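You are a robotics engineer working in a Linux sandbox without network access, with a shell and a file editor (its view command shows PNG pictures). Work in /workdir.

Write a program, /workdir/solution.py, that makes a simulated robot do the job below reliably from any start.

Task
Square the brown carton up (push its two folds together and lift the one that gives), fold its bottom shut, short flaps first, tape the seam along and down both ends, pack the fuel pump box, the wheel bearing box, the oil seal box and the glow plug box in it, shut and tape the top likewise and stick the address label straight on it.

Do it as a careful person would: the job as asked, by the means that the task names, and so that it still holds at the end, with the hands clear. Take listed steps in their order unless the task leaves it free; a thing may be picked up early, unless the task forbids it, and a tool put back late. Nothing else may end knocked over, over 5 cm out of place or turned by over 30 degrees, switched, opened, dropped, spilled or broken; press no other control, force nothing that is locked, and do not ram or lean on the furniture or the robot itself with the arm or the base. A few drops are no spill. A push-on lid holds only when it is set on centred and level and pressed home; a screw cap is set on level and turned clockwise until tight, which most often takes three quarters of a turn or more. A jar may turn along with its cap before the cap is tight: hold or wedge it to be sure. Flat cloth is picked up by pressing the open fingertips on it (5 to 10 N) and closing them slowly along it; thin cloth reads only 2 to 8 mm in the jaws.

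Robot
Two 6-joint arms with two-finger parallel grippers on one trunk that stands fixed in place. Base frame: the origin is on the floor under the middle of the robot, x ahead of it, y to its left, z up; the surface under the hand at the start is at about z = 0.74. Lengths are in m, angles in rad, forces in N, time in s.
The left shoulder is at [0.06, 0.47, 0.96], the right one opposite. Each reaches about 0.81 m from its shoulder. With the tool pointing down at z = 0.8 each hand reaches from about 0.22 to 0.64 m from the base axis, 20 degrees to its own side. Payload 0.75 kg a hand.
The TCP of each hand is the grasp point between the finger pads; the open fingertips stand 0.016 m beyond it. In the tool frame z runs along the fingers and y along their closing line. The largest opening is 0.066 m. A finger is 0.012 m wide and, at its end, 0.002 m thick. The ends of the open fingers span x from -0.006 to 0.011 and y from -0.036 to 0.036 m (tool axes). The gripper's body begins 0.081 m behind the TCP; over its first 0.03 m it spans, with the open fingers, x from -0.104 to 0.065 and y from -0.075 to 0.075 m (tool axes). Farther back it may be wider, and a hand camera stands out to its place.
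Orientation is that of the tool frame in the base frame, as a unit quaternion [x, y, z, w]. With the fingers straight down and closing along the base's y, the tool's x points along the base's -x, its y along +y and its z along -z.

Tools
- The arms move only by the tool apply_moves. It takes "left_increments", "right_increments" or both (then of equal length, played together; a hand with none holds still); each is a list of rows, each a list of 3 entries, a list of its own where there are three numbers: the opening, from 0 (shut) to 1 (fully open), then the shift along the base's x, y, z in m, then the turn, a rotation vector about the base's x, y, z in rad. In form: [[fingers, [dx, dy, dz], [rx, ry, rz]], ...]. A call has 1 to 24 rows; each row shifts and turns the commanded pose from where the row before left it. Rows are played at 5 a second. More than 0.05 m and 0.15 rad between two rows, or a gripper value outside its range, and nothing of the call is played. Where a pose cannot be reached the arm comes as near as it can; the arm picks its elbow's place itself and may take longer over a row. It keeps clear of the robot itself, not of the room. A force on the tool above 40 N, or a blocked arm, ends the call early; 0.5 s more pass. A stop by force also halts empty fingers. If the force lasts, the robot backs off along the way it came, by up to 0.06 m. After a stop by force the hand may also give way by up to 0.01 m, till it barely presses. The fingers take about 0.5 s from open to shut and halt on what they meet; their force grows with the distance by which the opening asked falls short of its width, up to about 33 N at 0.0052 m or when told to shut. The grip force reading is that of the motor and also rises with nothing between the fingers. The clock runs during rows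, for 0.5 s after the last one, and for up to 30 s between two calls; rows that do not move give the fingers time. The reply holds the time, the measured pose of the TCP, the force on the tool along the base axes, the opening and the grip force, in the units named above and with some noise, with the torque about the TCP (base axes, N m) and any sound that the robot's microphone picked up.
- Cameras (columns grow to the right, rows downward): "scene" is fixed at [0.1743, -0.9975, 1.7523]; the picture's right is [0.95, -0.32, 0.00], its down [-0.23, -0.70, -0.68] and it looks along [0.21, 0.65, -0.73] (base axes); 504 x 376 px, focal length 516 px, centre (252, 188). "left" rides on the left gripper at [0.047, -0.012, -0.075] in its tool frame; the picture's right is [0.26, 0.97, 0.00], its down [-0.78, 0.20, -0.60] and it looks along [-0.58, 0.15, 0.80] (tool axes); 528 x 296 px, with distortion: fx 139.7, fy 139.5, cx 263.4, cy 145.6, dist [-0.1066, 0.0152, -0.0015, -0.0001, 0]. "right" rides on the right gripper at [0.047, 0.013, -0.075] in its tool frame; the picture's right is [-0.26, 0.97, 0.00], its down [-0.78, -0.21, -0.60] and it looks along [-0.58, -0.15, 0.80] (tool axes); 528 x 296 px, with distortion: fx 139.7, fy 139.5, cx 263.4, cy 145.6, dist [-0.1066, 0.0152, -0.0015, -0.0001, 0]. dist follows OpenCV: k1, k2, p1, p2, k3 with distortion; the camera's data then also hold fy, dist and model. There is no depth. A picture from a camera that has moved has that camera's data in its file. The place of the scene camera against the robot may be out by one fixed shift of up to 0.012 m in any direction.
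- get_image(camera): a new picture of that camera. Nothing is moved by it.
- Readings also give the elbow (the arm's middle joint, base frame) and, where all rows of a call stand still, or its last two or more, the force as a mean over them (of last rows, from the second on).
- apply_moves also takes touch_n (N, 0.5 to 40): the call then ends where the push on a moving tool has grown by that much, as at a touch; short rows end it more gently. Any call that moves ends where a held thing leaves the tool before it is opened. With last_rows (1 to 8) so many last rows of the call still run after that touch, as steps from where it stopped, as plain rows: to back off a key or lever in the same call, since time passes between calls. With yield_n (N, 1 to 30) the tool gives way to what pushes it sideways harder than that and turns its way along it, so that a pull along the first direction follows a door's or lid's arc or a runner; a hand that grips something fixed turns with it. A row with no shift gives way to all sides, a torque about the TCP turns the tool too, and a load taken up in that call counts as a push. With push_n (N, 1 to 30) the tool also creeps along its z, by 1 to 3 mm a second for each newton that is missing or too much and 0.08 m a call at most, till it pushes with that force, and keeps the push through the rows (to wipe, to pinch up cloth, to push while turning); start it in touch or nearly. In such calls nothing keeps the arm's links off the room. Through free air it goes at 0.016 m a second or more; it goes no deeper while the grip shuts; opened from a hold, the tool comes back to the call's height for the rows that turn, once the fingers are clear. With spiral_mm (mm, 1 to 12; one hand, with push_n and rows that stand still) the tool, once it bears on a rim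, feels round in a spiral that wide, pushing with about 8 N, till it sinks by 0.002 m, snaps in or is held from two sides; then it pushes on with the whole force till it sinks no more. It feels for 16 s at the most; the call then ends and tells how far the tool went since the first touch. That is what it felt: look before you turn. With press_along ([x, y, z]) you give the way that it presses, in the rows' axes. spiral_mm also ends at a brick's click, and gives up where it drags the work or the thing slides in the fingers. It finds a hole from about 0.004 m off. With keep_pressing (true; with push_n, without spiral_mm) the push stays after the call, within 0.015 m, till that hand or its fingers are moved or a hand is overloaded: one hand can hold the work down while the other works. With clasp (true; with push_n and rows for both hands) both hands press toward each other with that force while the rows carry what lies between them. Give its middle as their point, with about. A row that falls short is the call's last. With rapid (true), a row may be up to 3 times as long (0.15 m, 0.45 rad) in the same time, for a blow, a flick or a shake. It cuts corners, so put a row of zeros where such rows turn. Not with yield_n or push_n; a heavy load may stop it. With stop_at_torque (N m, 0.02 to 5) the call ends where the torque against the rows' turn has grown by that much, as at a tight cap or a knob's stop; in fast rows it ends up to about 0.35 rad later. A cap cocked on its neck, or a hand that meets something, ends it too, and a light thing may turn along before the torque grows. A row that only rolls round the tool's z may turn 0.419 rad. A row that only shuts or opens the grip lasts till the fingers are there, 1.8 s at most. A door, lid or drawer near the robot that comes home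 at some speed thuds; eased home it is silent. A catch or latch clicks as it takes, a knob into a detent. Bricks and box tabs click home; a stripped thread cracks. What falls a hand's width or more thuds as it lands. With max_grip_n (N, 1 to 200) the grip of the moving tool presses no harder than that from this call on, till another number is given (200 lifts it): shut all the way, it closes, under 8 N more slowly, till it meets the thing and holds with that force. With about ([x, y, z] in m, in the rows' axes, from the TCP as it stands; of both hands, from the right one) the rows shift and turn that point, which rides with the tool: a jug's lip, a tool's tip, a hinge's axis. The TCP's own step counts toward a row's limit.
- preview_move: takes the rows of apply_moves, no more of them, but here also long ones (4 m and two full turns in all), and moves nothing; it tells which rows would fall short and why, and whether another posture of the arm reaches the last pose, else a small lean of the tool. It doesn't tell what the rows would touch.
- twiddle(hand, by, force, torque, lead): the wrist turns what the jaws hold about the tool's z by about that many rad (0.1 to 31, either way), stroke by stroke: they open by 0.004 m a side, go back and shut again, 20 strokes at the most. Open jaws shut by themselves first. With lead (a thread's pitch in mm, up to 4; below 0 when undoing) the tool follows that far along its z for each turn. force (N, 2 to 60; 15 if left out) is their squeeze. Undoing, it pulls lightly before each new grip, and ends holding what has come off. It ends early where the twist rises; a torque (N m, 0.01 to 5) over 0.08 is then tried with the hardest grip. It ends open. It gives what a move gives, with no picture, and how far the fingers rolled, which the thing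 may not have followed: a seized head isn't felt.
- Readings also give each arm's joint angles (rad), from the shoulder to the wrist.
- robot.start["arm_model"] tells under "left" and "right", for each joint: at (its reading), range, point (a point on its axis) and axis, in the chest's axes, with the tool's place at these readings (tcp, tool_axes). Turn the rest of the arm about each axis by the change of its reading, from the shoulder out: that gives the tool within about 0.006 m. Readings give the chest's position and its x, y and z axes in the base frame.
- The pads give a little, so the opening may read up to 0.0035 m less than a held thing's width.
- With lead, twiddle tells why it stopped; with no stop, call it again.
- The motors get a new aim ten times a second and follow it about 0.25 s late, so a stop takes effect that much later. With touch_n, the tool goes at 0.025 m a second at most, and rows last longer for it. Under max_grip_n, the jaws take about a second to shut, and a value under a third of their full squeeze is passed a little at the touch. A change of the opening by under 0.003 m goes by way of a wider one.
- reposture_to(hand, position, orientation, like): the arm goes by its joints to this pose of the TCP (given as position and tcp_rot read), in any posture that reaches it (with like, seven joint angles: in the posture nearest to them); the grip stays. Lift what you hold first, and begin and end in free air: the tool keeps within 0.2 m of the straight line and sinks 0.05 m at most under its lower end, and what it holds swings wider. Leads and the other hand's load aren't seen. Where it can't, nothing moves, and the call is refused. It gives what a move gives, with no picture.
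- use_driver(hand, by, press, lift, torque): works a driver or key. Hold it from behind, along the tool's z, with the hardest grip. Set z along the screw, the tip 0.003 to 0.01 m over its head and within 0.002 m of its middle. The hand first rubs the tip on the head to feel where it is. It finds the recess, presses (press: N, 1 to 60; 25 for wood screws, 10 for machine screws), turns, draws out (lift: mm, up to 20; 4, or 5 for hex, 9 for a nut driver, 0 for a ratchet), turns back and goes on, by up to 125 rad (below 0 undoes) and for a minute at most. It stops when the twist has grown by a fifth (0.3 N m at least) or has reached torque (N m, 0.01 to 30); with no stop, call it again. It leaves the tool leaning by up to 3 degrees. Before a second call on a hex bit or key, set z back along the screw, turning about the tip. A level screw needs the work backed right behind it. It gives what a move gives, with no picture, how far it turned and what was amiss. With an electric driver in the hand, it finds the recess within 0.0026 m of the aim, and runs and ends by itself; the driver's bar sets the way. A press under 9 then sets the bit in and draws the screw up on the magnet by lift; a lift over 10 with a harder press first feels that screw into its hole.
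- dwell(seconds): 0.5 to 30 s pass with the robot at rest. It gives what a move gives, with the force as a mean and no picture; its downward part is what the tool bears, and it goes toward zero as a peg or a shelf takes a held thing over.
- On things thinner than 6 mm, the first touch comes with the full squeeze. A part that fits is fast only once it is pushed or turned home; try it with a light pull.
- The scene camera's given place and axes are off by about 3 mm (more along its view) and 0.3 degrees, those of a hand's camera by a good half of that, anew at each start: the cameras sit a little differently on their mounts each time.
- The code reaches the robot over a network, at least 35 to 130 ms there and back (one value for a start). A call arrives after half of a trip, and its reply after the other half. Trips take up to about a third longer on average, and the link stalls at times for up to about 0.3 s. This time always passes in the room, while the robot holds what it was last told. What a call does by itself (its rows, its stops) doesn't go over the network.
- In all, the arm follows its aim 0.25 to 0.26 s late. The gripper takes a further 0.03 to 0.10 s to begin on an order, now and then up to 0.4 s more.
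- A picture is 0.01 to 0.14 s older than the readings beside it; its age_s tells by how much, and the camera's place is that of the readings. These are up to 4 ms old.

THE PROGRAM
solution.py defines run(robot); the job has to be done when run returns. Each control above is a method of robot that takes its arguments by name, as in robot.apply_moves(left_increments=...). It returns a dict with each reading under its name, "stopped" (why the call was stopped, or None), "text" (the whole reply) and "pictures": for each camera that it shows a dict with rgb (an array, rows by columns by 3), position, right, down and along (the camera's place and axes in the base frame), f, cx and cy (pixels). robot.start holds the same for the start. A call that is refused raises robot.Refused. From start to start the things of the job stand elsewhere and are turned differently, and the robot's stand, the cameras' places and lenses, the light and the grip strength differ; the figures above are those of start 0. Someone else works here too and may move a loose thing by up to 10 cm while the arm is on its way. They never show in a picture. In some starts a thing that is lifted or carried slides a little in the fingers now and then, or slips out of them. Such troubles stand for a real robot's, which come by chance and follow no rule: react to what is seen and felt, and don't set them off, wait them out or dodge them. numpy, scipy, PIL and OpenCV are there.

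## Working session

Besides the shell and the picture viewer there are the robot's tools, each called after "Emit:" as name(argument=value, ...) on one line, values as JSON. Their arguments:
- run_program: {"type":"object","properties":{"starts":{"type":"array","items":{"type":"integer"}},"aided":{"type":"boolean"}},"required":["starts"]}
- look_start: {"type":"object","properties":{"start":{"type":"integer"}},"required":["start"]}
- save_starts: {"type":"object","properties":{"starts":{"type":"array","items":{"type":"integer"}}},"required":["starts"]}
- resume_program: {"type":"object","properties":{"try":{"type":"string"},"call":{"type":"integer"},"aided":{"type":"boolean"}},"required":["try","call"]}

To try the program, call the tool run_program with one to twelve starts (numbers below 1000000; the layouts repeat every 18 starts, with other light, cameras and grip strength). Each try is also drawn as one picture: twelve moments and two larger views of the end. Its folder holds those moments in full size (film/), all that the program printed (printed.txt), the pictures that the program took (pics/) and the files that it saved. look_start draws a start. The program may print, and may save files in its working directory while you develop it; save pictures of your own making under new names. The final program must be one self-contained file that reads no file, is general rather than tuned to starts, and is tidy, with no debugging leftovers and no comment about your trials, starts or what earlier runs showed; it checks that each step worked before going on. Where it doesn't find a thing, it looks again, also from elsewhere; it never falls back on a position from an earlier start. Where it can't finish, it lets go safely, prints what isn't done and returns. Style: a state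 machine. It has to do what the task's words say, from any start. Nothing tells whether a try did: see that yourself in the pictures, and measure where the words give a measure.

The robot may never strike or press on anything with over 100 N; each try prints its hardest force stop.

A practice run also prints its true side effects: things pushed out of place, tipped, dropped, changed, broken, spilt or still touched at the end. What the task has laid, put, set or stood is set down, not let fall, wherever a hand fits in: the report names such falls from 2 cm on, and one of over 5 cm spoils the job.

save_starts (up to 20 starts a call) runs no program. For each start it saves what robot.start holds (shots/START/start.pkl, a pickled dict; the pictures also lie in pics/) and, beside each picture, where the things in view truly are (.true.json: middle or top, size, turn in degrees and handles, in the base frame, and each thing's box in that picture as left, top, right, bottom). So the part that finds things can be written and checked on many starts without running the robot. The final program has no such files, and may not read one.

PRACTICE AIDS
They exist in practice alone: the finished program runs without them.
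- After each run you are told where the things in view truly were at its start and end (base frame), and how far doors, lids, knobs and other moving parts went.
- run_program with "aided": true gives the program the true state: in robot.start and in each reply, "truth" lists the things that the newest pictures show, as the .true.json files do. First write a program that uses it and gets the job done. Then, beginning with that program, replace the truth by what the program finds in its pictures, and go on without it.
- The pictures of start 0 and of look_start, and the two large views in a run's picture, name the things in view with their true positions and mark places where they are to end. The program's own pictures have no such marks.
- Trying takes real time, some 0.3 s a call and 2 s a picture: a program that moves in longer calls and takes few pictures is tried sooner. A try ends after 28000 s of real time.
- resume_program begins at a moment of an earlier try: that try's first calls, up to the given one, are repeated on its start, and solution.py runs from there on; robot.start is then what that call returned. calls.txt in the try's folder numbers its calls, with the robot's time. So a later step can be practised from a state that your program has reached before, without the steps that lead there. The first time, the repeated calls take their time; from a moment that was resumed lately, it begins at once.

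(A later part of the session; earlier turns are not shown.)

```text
tip_gun: no room to lay the tape gun on its side
tip_gun: no room to lay the tape gun on its side
tip_gun: no room to lay the tape gun on its side
recover: the tape gun does not lie ready
recover: the tape gun does not lie ready
recover: the tape gun does not lie ready
recover: the tape gun does not lie ready
recover: the tape gun does not lie ready
recover: the tape gun does not lie ready
recover: the tape gun does not lie ready
recover: the tape gun does not lie ready
recover: the tape gun does not lie ready
Not done: fold and tape its bottom, pack the fuel pump box, pack the wheel bearing box, pack the oil seal box, pack the glow plug box, fold and tape its top, stick the label straight on it

start 62: the program ran to its end; ended at 1732 s after 1261 calls; force stops 0; side effects: sp bearing was dropped, not set down; wheel bearing box was let fall 9 cm into its place; picture: runs/103_start62/film.png
truly, at the start (base frame, m): fuel pump box middle [0.44, 0.286, 0.76], turned 167.0 degrees; brown carton inside top [0.379, -0.099, 0.818], turned -97.0 degrees; wheel bearing box middle [0.324, 0.098, 0.752], turned 89.0 degrees; oil seal box middle [0.437, 0.179, 0.756], turned -123.0 degrees; glow plug box middle [0.328, 0.198, 0.754], turned -11.0 degrees; address label middle [0.561, 0.187, 0.815], turned -66.0 degrees; brown carton front bottom flap middle [0.335, -0.093, 0.742], turned to 0.0 degrees (shut 90.0, open 0.0); brown carton left bottom flap middle [0.344, -0.059, 0.748], turned to 0.0 degrees (shut 90.0, open 0.0); brown carton back bottom flap middle [0.317, -0.242, 0.751], turned to 0.0 degrees (shut 90.0, open 0.0); brown carton left wall middle [0.428, -0.07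, 0.748], turned to 2.0 degrees (shut 90.0, open 0.0); brown carton back wall middle [0.405, -0.253, 0.751], turned to 178.0 degrees (shut 90.0, open 0.0); brown carton right bottom flap middle [0.316, -0.277, 0.744], turned to -0.0 degrees (shut 90.0, open 0.0); brown carton right wall middle [0.4, -0.288, 0.744], turned to 2.0 degrees (shut 90.0, open 0.0); label feeder middle [0.585, 0.197, 0.777], turned -66.0 degrees; brown carton left top flap middle [0.512, -0.08, 0.748], turned to 0.0 degrees (shut 90.0, open 0.0); brown carton front top flap middle [0.512, -0.115, 0.742], turned to 0.0 degrees (shut 90.0, open 0.0)
truly, at the end (base frame, m): brown carton middle [0.414, -0.116, 0.792], turned -33.0 degrees; address label middle [0.561, 0.187, 0.815], turned -66.0 degrees; label feeder middle [0.585, 0.197, 0.777], turned -66.0 degrees; folded blue t-shirt middle [0.459, -0.847, 0.769], turned -89.0 degrees; folded blue t-shirt middle [0.476, -0.842, 0.749], turned -91.0 degrees; brown carton back top flap middle [0.352, -0.223, 0.866], turned to 53.0 degrees (shut 90.0, open 0.0); brown carton front top flap middle [0.398, -0.142, 0.866], turned to 53.0 degrees (shut 90.0, open 0.0); brown carton back wall middle [0.336, -0.248, 0.792], turned to 92.5 degrees (shut 90.0, open 0.0)
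truly, parts that move: brown carton front bottom flap turns from 90 (shut) to 0 (open) degrees: 0 at the start, -6.1 to 90.3 on the way, 90 at the end; brown carton left bottom flap turns from 90 (shut) to 0 (open) degrees: 0 at the start, -0.5 to 121.9 on the way, 89.7 at the end; brown carton back bottom flap turns from 90 (shut) to 0 (open) degrees: 0 at the start, -27.3 to 90.3 on the way, 90 at the end; brown carton left wall turns from 90 (shut) to 0 (open) degrees: 2 at the start, 2 to 135 on the way, 87.5 at the end; brown carton back wall turns from 90 (shut) to 0 (open) degrees: 178 at the start, 45 to 178 on the way, 92.5 at the end; brown carton right bottom flap turns from 90 (shut) to 0 (open) degrees: -0 at the start, -0 to 112.7 on the way, 89.7 at the end; brown carton right wall turns from 90 (shut) to 0 (open) degrees: 2 at the start, 2 to 135 on the way, 87.5 at the end; brown carton left top flap turns from 90 (shut) to 0 (open) degrees: 0 at the start, -0.9 to 110.7 on the way, 88.8 at the end
pack: injected slip
pack: injected slip
tape: injected slip
recover: the tape gun does not lie ready
recover: the tape gun does not lie ready
recover: the tape gun does not lie ready
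recover: the tape gun does not lie ready
recover: the tape gun does not lie ready
recover: the tape gun does not lie ready
recover: the tape gun does not lie ready
recover: the tape gun does not lie ready
recover: the tape gun does not lie ready
recover: the tape gun does not lie ready
recover: the tape gun does not lie ready
recover: the tape gun does not lie ready
Not done: fold and tape its top, stick the label straight on it

start 63: the program ran to its end; ended at 1880 s after 1358 calls; force stops 0; side effects: sp label is still touched; picture: runs/103_start63/film.png
truly, at the start (base frame, m): fuel pump box middle [0.417, 0.181, 0.76], turned 72.0 degrees; brown carton inside top [0.356, -0.153, 0.818], turned -85.0 degrees; wheel bearing box middle [0.298, 0.028, 0.752], turned -1.0 degrees; oil seal box middle [0.415, 0.045, 0.756], turned -101.0 degrees; glow plug box middle [0.3, 0.14, 0.754], turned 82.0 degrees; address label middle [0.539, 0.17, 0.815], turned -105.0 degrees; brown carton back wall middle [0.414, -0.298, 0.751], turned to 178.0 degrees (shut 90.0, open 0.0); brown carton back top flap middle [0.503, -0.29, 0.751], turned to 0.0 degrees (shut 90.0, open 0.0); brown carton right wall middle [0.417, -0.333, 0.744], turned to 2.0 degrees (shut 90.0, open 0.0); brown carton back bottom flap middle [0.326, -0.306, 0.751], turned to 0.0 degrees (shut 90.0, open 0.0); brown carton right top flap middle [0.502, -0.325, 0.744], turned to -0.0 degrees (shut 90.0, open 0.0); brown carton left wall middle [0.397, -0.114, 0.748], turned to 2.0 degrees (shut 90.0, open 0.0); brown carton front top flap middle [0.489, -0.141, 0.742], turned to 0.0 degrees (shut 90.0, open 0.0); brown carton right bottom flap middle [0.333, -0.341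, 0.744], turned to -0.0 degrees (shut 90.0, open 0.0); brown carton front bottom flap middle [0.312, -0.157, 0.742], turned to 0.0 degrees (shut 90.0, open 0.0); brown carton left top flap middle [0.481, -0.106, 0.748], turned to 0.0 degrees (shut 90.0, open 0.0)
truly, at the end (base frame, m): brown carton middle [0.42, -0.125, 0.792], turned -35.0 degrees; brown carton inside top [0.375, -0.188, 0.748], turned -35.0 degrees; address label middle [0.335, 0.248, 0.962], turned -12.0 degrees; brown carton right top flap middle [0.437, -0.234, 0.839], turned to 89.9 degrees (shut 90.0, open 0.0); brown carton back top flap middle [0.358, -0.223, 0.843], turned to 90.1 degrees (shut 90.0, open 0.0); brown carton right wall middle [0.469, -0.255, 0.792], turned to 87.5 degrees (shut 90.0, open 0.0); brown carton front top flap middle [0.398, -0.156, 0.843], turned to 90.2 degrees (shut 90.0, open 0.0); brown carton back wall middle [0.336, -0.254, 0.792], turned to 92.5 degrees (shut 90.0, open 0.0); brown carton left top flap middle [0.319, -0.146, 0.839], turned to 89.9 degrees (shut 90.0, open 0.0); label feeder middle [0.564, 0.163, 0.777], turned -105.0 degrees; red tape gun middle [0.445, -0.571, 0.769], turned 17.0 degrees; leaflet middle [0.685, -0.187, 0.873], turned -78.0 degrees; brown carton left wall middle [0.287, -0.125, 0.792], turned to 87.5 degrees (shut 90.0, open 0.0)
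truly, parts that move: brown carton back wall turns from 90 (shut) to 0 (open) degrees: 178 at the start, 45 to 178 on the way, 92.5 at the end; brown carton back top flap turns from 90 (shut) to 0 (open) degrees: 0 at the start, -45.4 to 90.3 on the way, 90.1 at the end; brown carton right wall turns from 90 (shut) to 0 (open) degrees: 2 at the start, 2 to 135 on the way, 87.5 at the end; brown carton back bottom flap turns from 90 (shut) to 0 (open) degrees: 0 at the start, -26.6 to 90.3 on the way, 90 at the end; brown carton right top flap turns from 90 (shut) to 0 (open) degrees: -0 at the start, -0 to 108.9 on the way, 89.9 at the end; brown carton left wall turns from 90 (shut) to 0 (open) degrees: 2 at the start, 2 to 135 on the way, 87.5 at the end; brown carton front top flap turns from 90 (shut) to 0 (open) degrees: 0 at the start, -34.4 to 90.4 on the way, 90.2 at the end; brown carton right bottom flap turns from 90 (shut) to 0 (open) degrees: -0 at the start, -0 to 113.2 on the way, 89.7 at the end
pack: injected slip
pack: injected slip
tape: injected slip
lay_label: the label is not in the left hand
take_label: the address label is not in sight
take_label: the address label is not in sight
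take_label: the address label is not in sight
Not done: stick the label straight on it

start 64: the program ran to its end; ended at 1320 s after 1038 calls; force stops 0; side effects: sp pump was dropped, not set down; fuel pump box was let fall 11 cm into its place; picture: runs/103_start64/film.png
truly, at the start (base frame, m): fuel pump box middle [0.47, 0.12, 0.76], turned 12.0 degrees; brown carton inside top [0.49, -0.197, 0.818], turned -83.0 degrees; wheel bearing box middle [0.358, -0.015, 0.752], turned -20.0 degrees; oil seal box middle [0.456, 0.023, 0.756], turned 52.0 degrees; glow plug box middle [0.332, 0.099, 0.754], turned 115.0 degrees; address label middle [0.583, 0.069, 0.815], turned -75.0 degrees; brown carton back bottom flap middle [0.465, -0.351, 0.751], turned to 0.0 degrees (shut 90.0, open 0.0); brown carton right bottom flap middle [0.473, -0.386, 0.744], turned to -0.0 degrees (shut 90.0, open 0.0); brown carton back wall middle [0.553, -0.34, 0.751], turned to 178.0 degrees (shut 90.0, open 0.0); brown carton front bottom flap middle [0.446, -0.203, 0.742], turned to 0.0 degrees (shut 90.0, open 0.0); brown carton left bottom flap middle [0.446, -0.167, 0.748], turned to 0.0 degrees (shut 90.0, open 0.0); brown carton right wall middle [0.557, -0.375, 0.744], turned to 2.0 degrees (shut 90.0, open 0.0); brown carton left wall middle [0.53, -0.157, 0.748], turned to 2.0 degrees (shut 90.0, open 0.0); brown carton back top flap middle [0.641, -0.329, 0.751], turned to 0.0 degrees (shut 90.0, open 0.0); brown carton right top flap middle [0.642, -0.365, 0.744], turned to -0.0 degrees (shut 90.0, open 0.0); brown carton front top flap middle [0.623, -0.181, 0.742], turned to 0.0 degrees (shut 90.0, open 0.0)
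truly, at the end (base frame, m): brown carton middle [0.427, -0.149, 0.792], turned -32.0 degrees; fuel pump box middle [0.599, -0.084, 0.782], turned 49.0 degrees; brown carton inside top [0.386, -0.214, 0.748], turned -32.0 degrees; wheel bearing box middle [0.569, -0.274, 0.752], turned -90.0 degrees; oil seal box middle [0.643, -0.273, 0.756], turned 0.0 degrees; glow plug box middle [0.333, -0.365, 0.754], turned 0.0 degrees; address label middle [0.583, 0.069, 0.815], turned -75.0 degrees; brown carton right top flap middle [0.483, -0.275, 0.877], turned to 0.8 degrees (shut 90.0, open 0.0); brown carton back top flap middle [0.343, -0.295, 0.878], turned to -23.4 degrees (shut 90.0, open 0.0); brown carton front top flap middle [0.433, -0.14, 0.88], turned to -16.8 degrees (shut 90.0, open 0.0); brown carton right wall middle [0.484, -0.276, 0.792], turned to 87.4 degrees (shut 90.0, open 0.0); brown carton back wall middle [0.351, -0.282, 0.792], turned to 92.6 degrees (shut 90.0, open 0.0); brown carton left top flap middle [0.294, -0.156, 0.877], turned to -0.9 degrees (shut 90.0, open 0.0); brown carton right bottom flap middle [0.451, -0.256, 0.746], turned to 89.8 degrees (shut 90.0, open 0.0); brown carton back bottom flap middle [0.371, -0.25, 0.742], turned to 90.0 degrees (shut 90.0, open 0.0); brown carton left wall middle [0.295, -0.156, 0.792], turned to 87.4 degrees (shut 90.0, open 0.0)
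truly, parts that move: brown carton back bottom flap turns from 90 (shut) to 0 (open) degrees: 0 at the start, -23.6 to 90.3 on the way, 90 at the end; brown carton right bottom flap turns from 90 (shut) to 0 (open) degrees: -0 at the start, -0 to 110.9 on the way, 89.8 at the end; brown carton back wall turns from 90 (shut) to 0 (open) degrees: 178 at the start, 45 to 178 on the way, 92.6 at the end; brown carton front bottom flap turns from 90 (shut) to 0 (open) degrees: 0 at the start, -5.8 to 90.4 on the way, 90.1 at the end; brown carton left bottom flap turns from 90 (shut) to 0 (open) degrees: 0 at the start, 0 to 115 on the way, 89.8 at the end; brown carton right wall turns from 90 (shut) to 0 (open) degrees: 2 at the start, 2 to 135 on the way, 87.4 at the end; brown carton left wall turns from 90 (shut) to 0 (open) degrees: 2 at the start, 2 to 135 on the way, 87.4 at the end; brown carton back top flap turns from 90 (shut) to 0 (open) degrees: 0 at the start, -45.6 to 4.6 on the way, -23.4 at the end
pack: injected slip
pack: a move was cut short (stopped in row 2 (right hand): the held thing left the tool; the commanded pose is now the measured one)
pack: injected slip
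pack: no way to bring the fuel pump box to the carton
pack: no way to bring the fuel pump box to the carton
pack: no way to bring the fuel pump box to the carton
pack: no way to bring the fuel pump box to the carton
pack: no way to bring the fuel pump box to the carton
pack: no way to bring the fuel pump box to the carton
pack: no way to bring the fuel pump box to the carton
pack: no way to bring the fuel pump box to the carton
pack: no way to bring the fuel pump box to the carton
pack: no way to bring the fuel pump box to the carton
pack: no way to bring the fuel pump box to the carton
pack: no way to bring the fuel pump box to the carton
Not done: pack the fuel pump box, pack the wheel bearing box, pack the oil seal box, pack the glow plug box, fold and tape its top, stick the label straight on it

start 65: the program ran to its end; ended at 1733 s after 1337 calls; force stops 0; side effects: sp pump was dropped, not set down; fuel pump box was let fall 10 cm into its place; picture: runs/103_start65/film.png
truly, at the start (base frame, m): brown carton middle [0.425, -0.127, 0.742], turned -90.0 degrees; fuel pump box middle [0.316, 0.161, 0.76], turned -22.0 degrees; brown carton inside top [0.38, -0.127, 0.818], turned -90.0 degrees; wheel bearing box middle [0.316, 0.049, 0.752], turned 42.0 degrees; oil seal box middle [0.459, 0.092, 0.756], turned 54.0 degrees; glow plug box middle [0.412, 0.264, 0.754], turned -177.0 degrees; address label middle [0.56, 0.133, 0.815], turned -90.0 degrees; brown carton left bottom flap middle [0.34, -0.092, 0.748], turned to 0.0 degrees (shut 90.0, open 0.0); brown carton front bottom flap middle [0.336, -0.127, 0.742], turned to 0.0 degrees (shut 90.0, open 0.0); brown carton left wall middle [0.425, -0.092, 0.748], turned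 to 2.0 degrees (shut 90.0, open 0.0); brown carton back bottom flap middle [0.336, -0.277, 0.751], turned to 0.0 degrees (shut 90.0, open 0.0); brown carton back wall middle [0.425, -0.277, 0.751], turned to 178.0 degrees (shut 90.0, open 0.0); brown carton left top flap middle [0.51, -0.092, 0.748], turned to 0.0 degrees (shut 90.0, open 0.0); brown carton front top flap middle [0.514, -0.127, 0.742], turned to 0.0 degrees (shut 90.0, open 0.0); brown carton back top flap middle [0.514, -0.277, 0.751], turned to 0.0 degrees (shut 90.0, open 0.0); label feeder middle [0.586, 0.133, 0.777], turned -90.0 degrees
truly, at the end (base frame, m): brown carton middle [0.427, -0.136, 0.792], turned -28.0 degrees; address label middle [0.472, 0.144, 0.741], turned -15.0 degrees; brown carton back top flap middle [0.379, -0.241, 0.843], turned to 90.1 degrees (shut 90.0, open 0.0); brown carton front top flap middle [0.409, -0.17, 0.843], turned to 90.4 degrees (shut 90.0, open 0.0); brown carton left top flap middle [0.329, -0.17, 0.839], turned to 90.1 degrees (shut 90.0, open 0.0); brown carton back wall middle [0.361, -0.275, 0.792], turned to 92.5 degrees (shut 90.0, open 0.0); brown carton left wall middle [0.295, -0.153, 0.792], turned to 87.5 degrees (shut 90.0, open 0.0); label feeder middle [0.586, 0.133, 0.777], turned -90.0 degrees; red tape gun middle [0.486, -0.552, 0.769], turned 7.0 degrees
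truly, parts that move: brown carton left bottom flap turns from 90 (shut) to 0 (open) degrees: 0 at the start, 0 to 112.3 on the way, 89.7 at the end; brown carton front bottom flap turns from 90 (shut) to 0 (open) degrees: 0 at the start, -4.6 to 90.4 on the way, 90 at the end; brown carton left wall turns from 90 (shut) to 0 (open) degrees: 2 at the start, 2 to 135 on the way, 87.5 at the end; brown carton back bottom flap turns from 90 (shut) to 0 (open) degrees: 0 at the start, -19.4 to 90.4 on the way, 90 at the end; brown carton back wall turns from 90 (shut) to 0 (open) degrees: 178 at the start, 45 to 178 on the way, 92.5 at the end; brown carton left top flap turns from 90 (shut) to 0 (open) degrees: 0 at the start, -0.5 to 110.7 on the way, 90.1 at the end; brown carton front top flap turns from 90 (shut) to 0 (open) degrees: 0 at the start, -35.7 to 90.4 on the way, 90.4 at the end; brown carton back top flap turns from 90 (shut) to 0 (open) degrees: 0 at the start, -44.9 to 90.3 on the way, 90.1 at the end
pack: injected slip
pack: injected slip
put_gun_back: injected slip
lay_label: the label is not in the left hand
take_label: the address label is not in sight
take_label: the address label is not in sight
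take_label: the address label is not in sight
take_label: the address label is not in sight
take_label: the address label is not in sight
Not done: stick the label straight on it

start 66: the program ran to its end; ended at 1761 s after 1336 calls; force stops 0; side effects: sp label is still touched; sp seals was dropped, not set down; oil seal box was let fall 13 cm into its place; picture: runs/103_start66/film.png
truly, at the start (base frame, m): fuel pump box middle [0.407, 0.208, 0.76], turned -153.0 degrees; brown carton inside top [0.334, -0.163, 0.818], turned -112.0 degrees; wheel bearing box middle [0.298, 0.024, 0.752], turned -158.0 degrees; oil seal box middle [0.388, 0.034, 0.756], turned -123.0 degrees; glow plug box middle [0.301, 0.192, 0.754], turned 70.0 degrees; address label middle [0.56, 0.119, 0.815], turned -70.0 degrees; brown carton back wall middle [0.319, -0.319, 0.751], turned to 178.0 degrees (shut 90.0, open 0.0); brown carton left wall middle [0.388, -0.147, 0.748], turned to 2.0 degrees (shut 90.0, open 0.0); brown carton front bottom flap middle [0.293, -0.146, 0.742], turned to 0.0 degrees (shut 90.0, open 0.0); brown carton back bottom flap middle [0.237, -0.286, 0.751], turned to 0.0 degrees (shut 90.0, open 0.0); brown carton left bottom flap middle [0.309, -0.115, 0.748], turned to 0.0 degrees (shut 90.0, open 0.0); brown carton front top flap middle [0.458, -0.213, 0.742], turned to 0.0 degrees (shut 90.0, open 0.0); brown carton back top flap middle [0.402, -0.352, 0.751], turned to 0.0 degrees (shut 90.0, open 0.0); brown carton left top flap middle [0.467, -0.178, 0.748], turned to 0.0 degrees (shut 90.0, open 0.0); label feeder middle [0.585, 0.128, 0.777], turned -70.0 degrees; leaflet middle [0.674, -0.202, 0.873],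 turned -105.0 degrees
truly, at the end (base frame, m): brown carton middle [0.394, -0.124, 0.792], turned -29.0 degrees; brown carton inside top [0.356, -0.191, 0.748], turned -29.0 degrees; address label middle [0.336, 0.418, 0.963], turned -5.0 degrees; brown carton back top flap middle [0.343, -0.227, 0.843], turned to 90.1 degrees (shut 90.0, open 0.0); brown carton right top flap middle [0.423, -0.229, 0.839], turned to 89.8 degrees (shut 90.0, open 0.0); brown carton front top flap middle [0.375, -0.157, 0.843], turned to 90.1 degrees (shut 90.0, open 0.0); brown carton left top flap middle [0.295, -0.155, 0.839], turned to 89.8 degrees (shut 90.0, open 0.0); brown carton back wall middle [0.324, -0.261, 0.792], turned to 92.6 degrees (shut 90.0, open 0.0); brown carton left wall middle [0.261, -0.138, 0.792], turned to 87.4 degrees (shut 90.0, open 0.0); red tape gun middle [0.456, -0.515, 0.769], turned 5.0 degrees; leaflet middle [0.679, -0.201, 0.873], turned -104.0 degrees
truly, parts that move: brown carton back wall turns from 90 (shut) to 0 (open) degrees: 178 at the start, 45 to 178 on the way, 92.6 at the end; brown carton left wall turns from 90 (shut) to 0 (open) degrees: 2 at the start, 2 to 135 on the way, 87.4 at the end; brown carton front bottom flap turns from 90 (shut) to 0 (open) degrees: 0 at the start, -4.6 to 90.4 on the way, 90 at the end; brown carton back bottom flap turns from 90 (shut) to 0 (open) degrees: 0 at the start, -28.2 to 90.3 on the way, 90 at the end; brown carton left bottom flap turns from 90 (shut) to 0 (open) degrees: 0 at the start, 0 to 118 on the way, 89.7 at the end; brown carton front top flap turns from 90 (shut) to 0 (open) degrees: 0 at the start, -34.5 to 90.4 on the way, 90.1 at the end; brown carton back top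 flap turns from 90 (shut) to 0 (open) degrees: 0 at the start, -45.5 to 90.3 on the way, 90.1 at the end; brown carton left top flap turns from 90 (shut) to 0 (open) degrees: 0 at the start, -0.8 to 110.6 on the way, 89.8 at the end
pack: a move was cut short (stopped in row 4 (left hand): the held thing left the tool; the commanded pose is now the measured one)
pack: injected slip
pack: injected slip
lay_label: the label is not in the left hand
take_label: the address label is not in sight
take_label: the address label is not in sight
take_label: the address label is not in sight
take_label: the address label is not in sight
take_label: the address label is not in sight
Not done: stick the label straight on it

start 67: the program ran to its end; ended at 1764 s after 1340 calls; force stops 0; side effects: sp plug was dropped, not set down; glow plug box was let fall 17 cm into its place; picture: runs/103_start67/film.png
truly, at the start (base frame, m): brown carton middle [0.475, -0.127, 0.742], turned -90.0 degrees; fuel pump box middle [0.505, 0.169, 0.76], turned -177.0 degrees; brown carton inside top [0.43, -0.127, 0.818], turned -90.0 degrees; wheel bearing box middle [0.499, 0.244, 0.752], turned -80.0 degrees; oil seal box middle [0.547, 0.025, 0.756], turned 79.0 degrees; glow plug box middle [0.346, 0.204, 0.754], turned 92.0 degrees; address label middle [0.61, 0.133, 0.815], turned -90.0 degrees; brown carton left bottom flap middle [0.39, -0.092, 0.748], turned to 0.0 degrees (shut 90.0, open 0.0); brown carton front bottom flap middle [0.386, -0.127, 0.742], turned to 0.0 degrees (shut 90.0, open 0.0); brown carton back bottom flap middle [0.386, -0.277, 0.751], turned to 0.0 degrees (shut 90.0, open 0.0); brown carton left wall middle [0.475,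 -0.092, 0.748], turned to 2.0 degrees (shut 90.0, open 0.0); brown carton right bottom flap middle [0.39, -0.312, 0.744], turned to -0.0 degrees (shut 90.0, open 0.0); brown carton back wall middle [0.475, -0.277, 0.751], turned to 178.0 degrees (shut 90.0, open 0.0); brown carton right wall middle [0.475, -0.312, 0.744], turned to 2.0 degrees (shut 90.0, open 0.0); brown carton left top flap middle [0.56, -0.092, 0.748], turned to 0.0 degrees (shut 90.0, open 0.0); brown carton front top flap middle [0.564, -0.127, 0.742], turned to 0.0 degrees (shut 90.0, open 0.0)
truly, at the end (base frame, m): brown carton middle [0.442, -0.129, 0.792], turned -28.0 degrees; address label middle [0.558, 0.16, 0.788], turned -90.0 degrees; red tape gun middle [0.528, -0.559, 0.769], turned 6.0 degrees; label feeder middle [0.636, 0.133, 0.777], turned -90.0 degrees; brown carton back wall middle [0.375, -0.267, 0.792], turned to 92.3 degrees (shut 90.0, open 0.0); folded blue t-shirt middle [0.509, -0.897, 0.769], turned -89.0 degrees; brown carton back top flap middle [0.393, -0.234, 0.843], turned to 90.1 degrees (shut 90.0, open 0.0); folded blue t-shirt middle [0.526, -0.892, 0.749], turned -91.0 degrees
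truly, parts that move: brown carton left bottom flap turns from 90 (shut) to 0 (open) degrees: 0 at the start, 0 to 116.7 on the way, 89.7 at the end; brown carton front bottom flap turns from 90 (shut) to 0 (open) degrees: 0 at the start, -5.2 to 90.3 on the way, 90 at the end; brown carton back bottom flap turns from 90 (shut) to 0 (open) degrees: 0 at the start, -20.4 to 90.3 on the way, 90 at the end; brown carton left wall turns from 90 (shut) to 0 (open) degrees: 2 at the start, 2 to 135 on the way, 87.7 at the end; brown carton right bottom flap turns from 90 (shut) to 0 (open) degrees: -0 at the start, -0 to 111.9 on the way, 89.7 at the end; brown carton back wall turns from 90 (shut) to 0 (open) degrees: 178 at the start, 45 to 178 on the way, 92.3 at the end; brown carton right wall turns from 90 (shut) to 0 (open) degrees: 2 at the start, 2 to 135 on the way, 87.7 at the end; brown carton left top flap turns from 90 (shut) to 0 (open) degrees: 0 at the start, -0.7 to 110.6 on the way, 89.8 at the end
put_gun_back: injected slip
pack: injected slip
pack: injected slip
lay_label: the label is not in the left hand
take_label: the address label is not in sight
take_label: the address label is not in sight
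take_label: the address label is not in sight
take_label: the address label is not in sight
take_label: the address label is not in sight
Not done: stick the label straight on it
```

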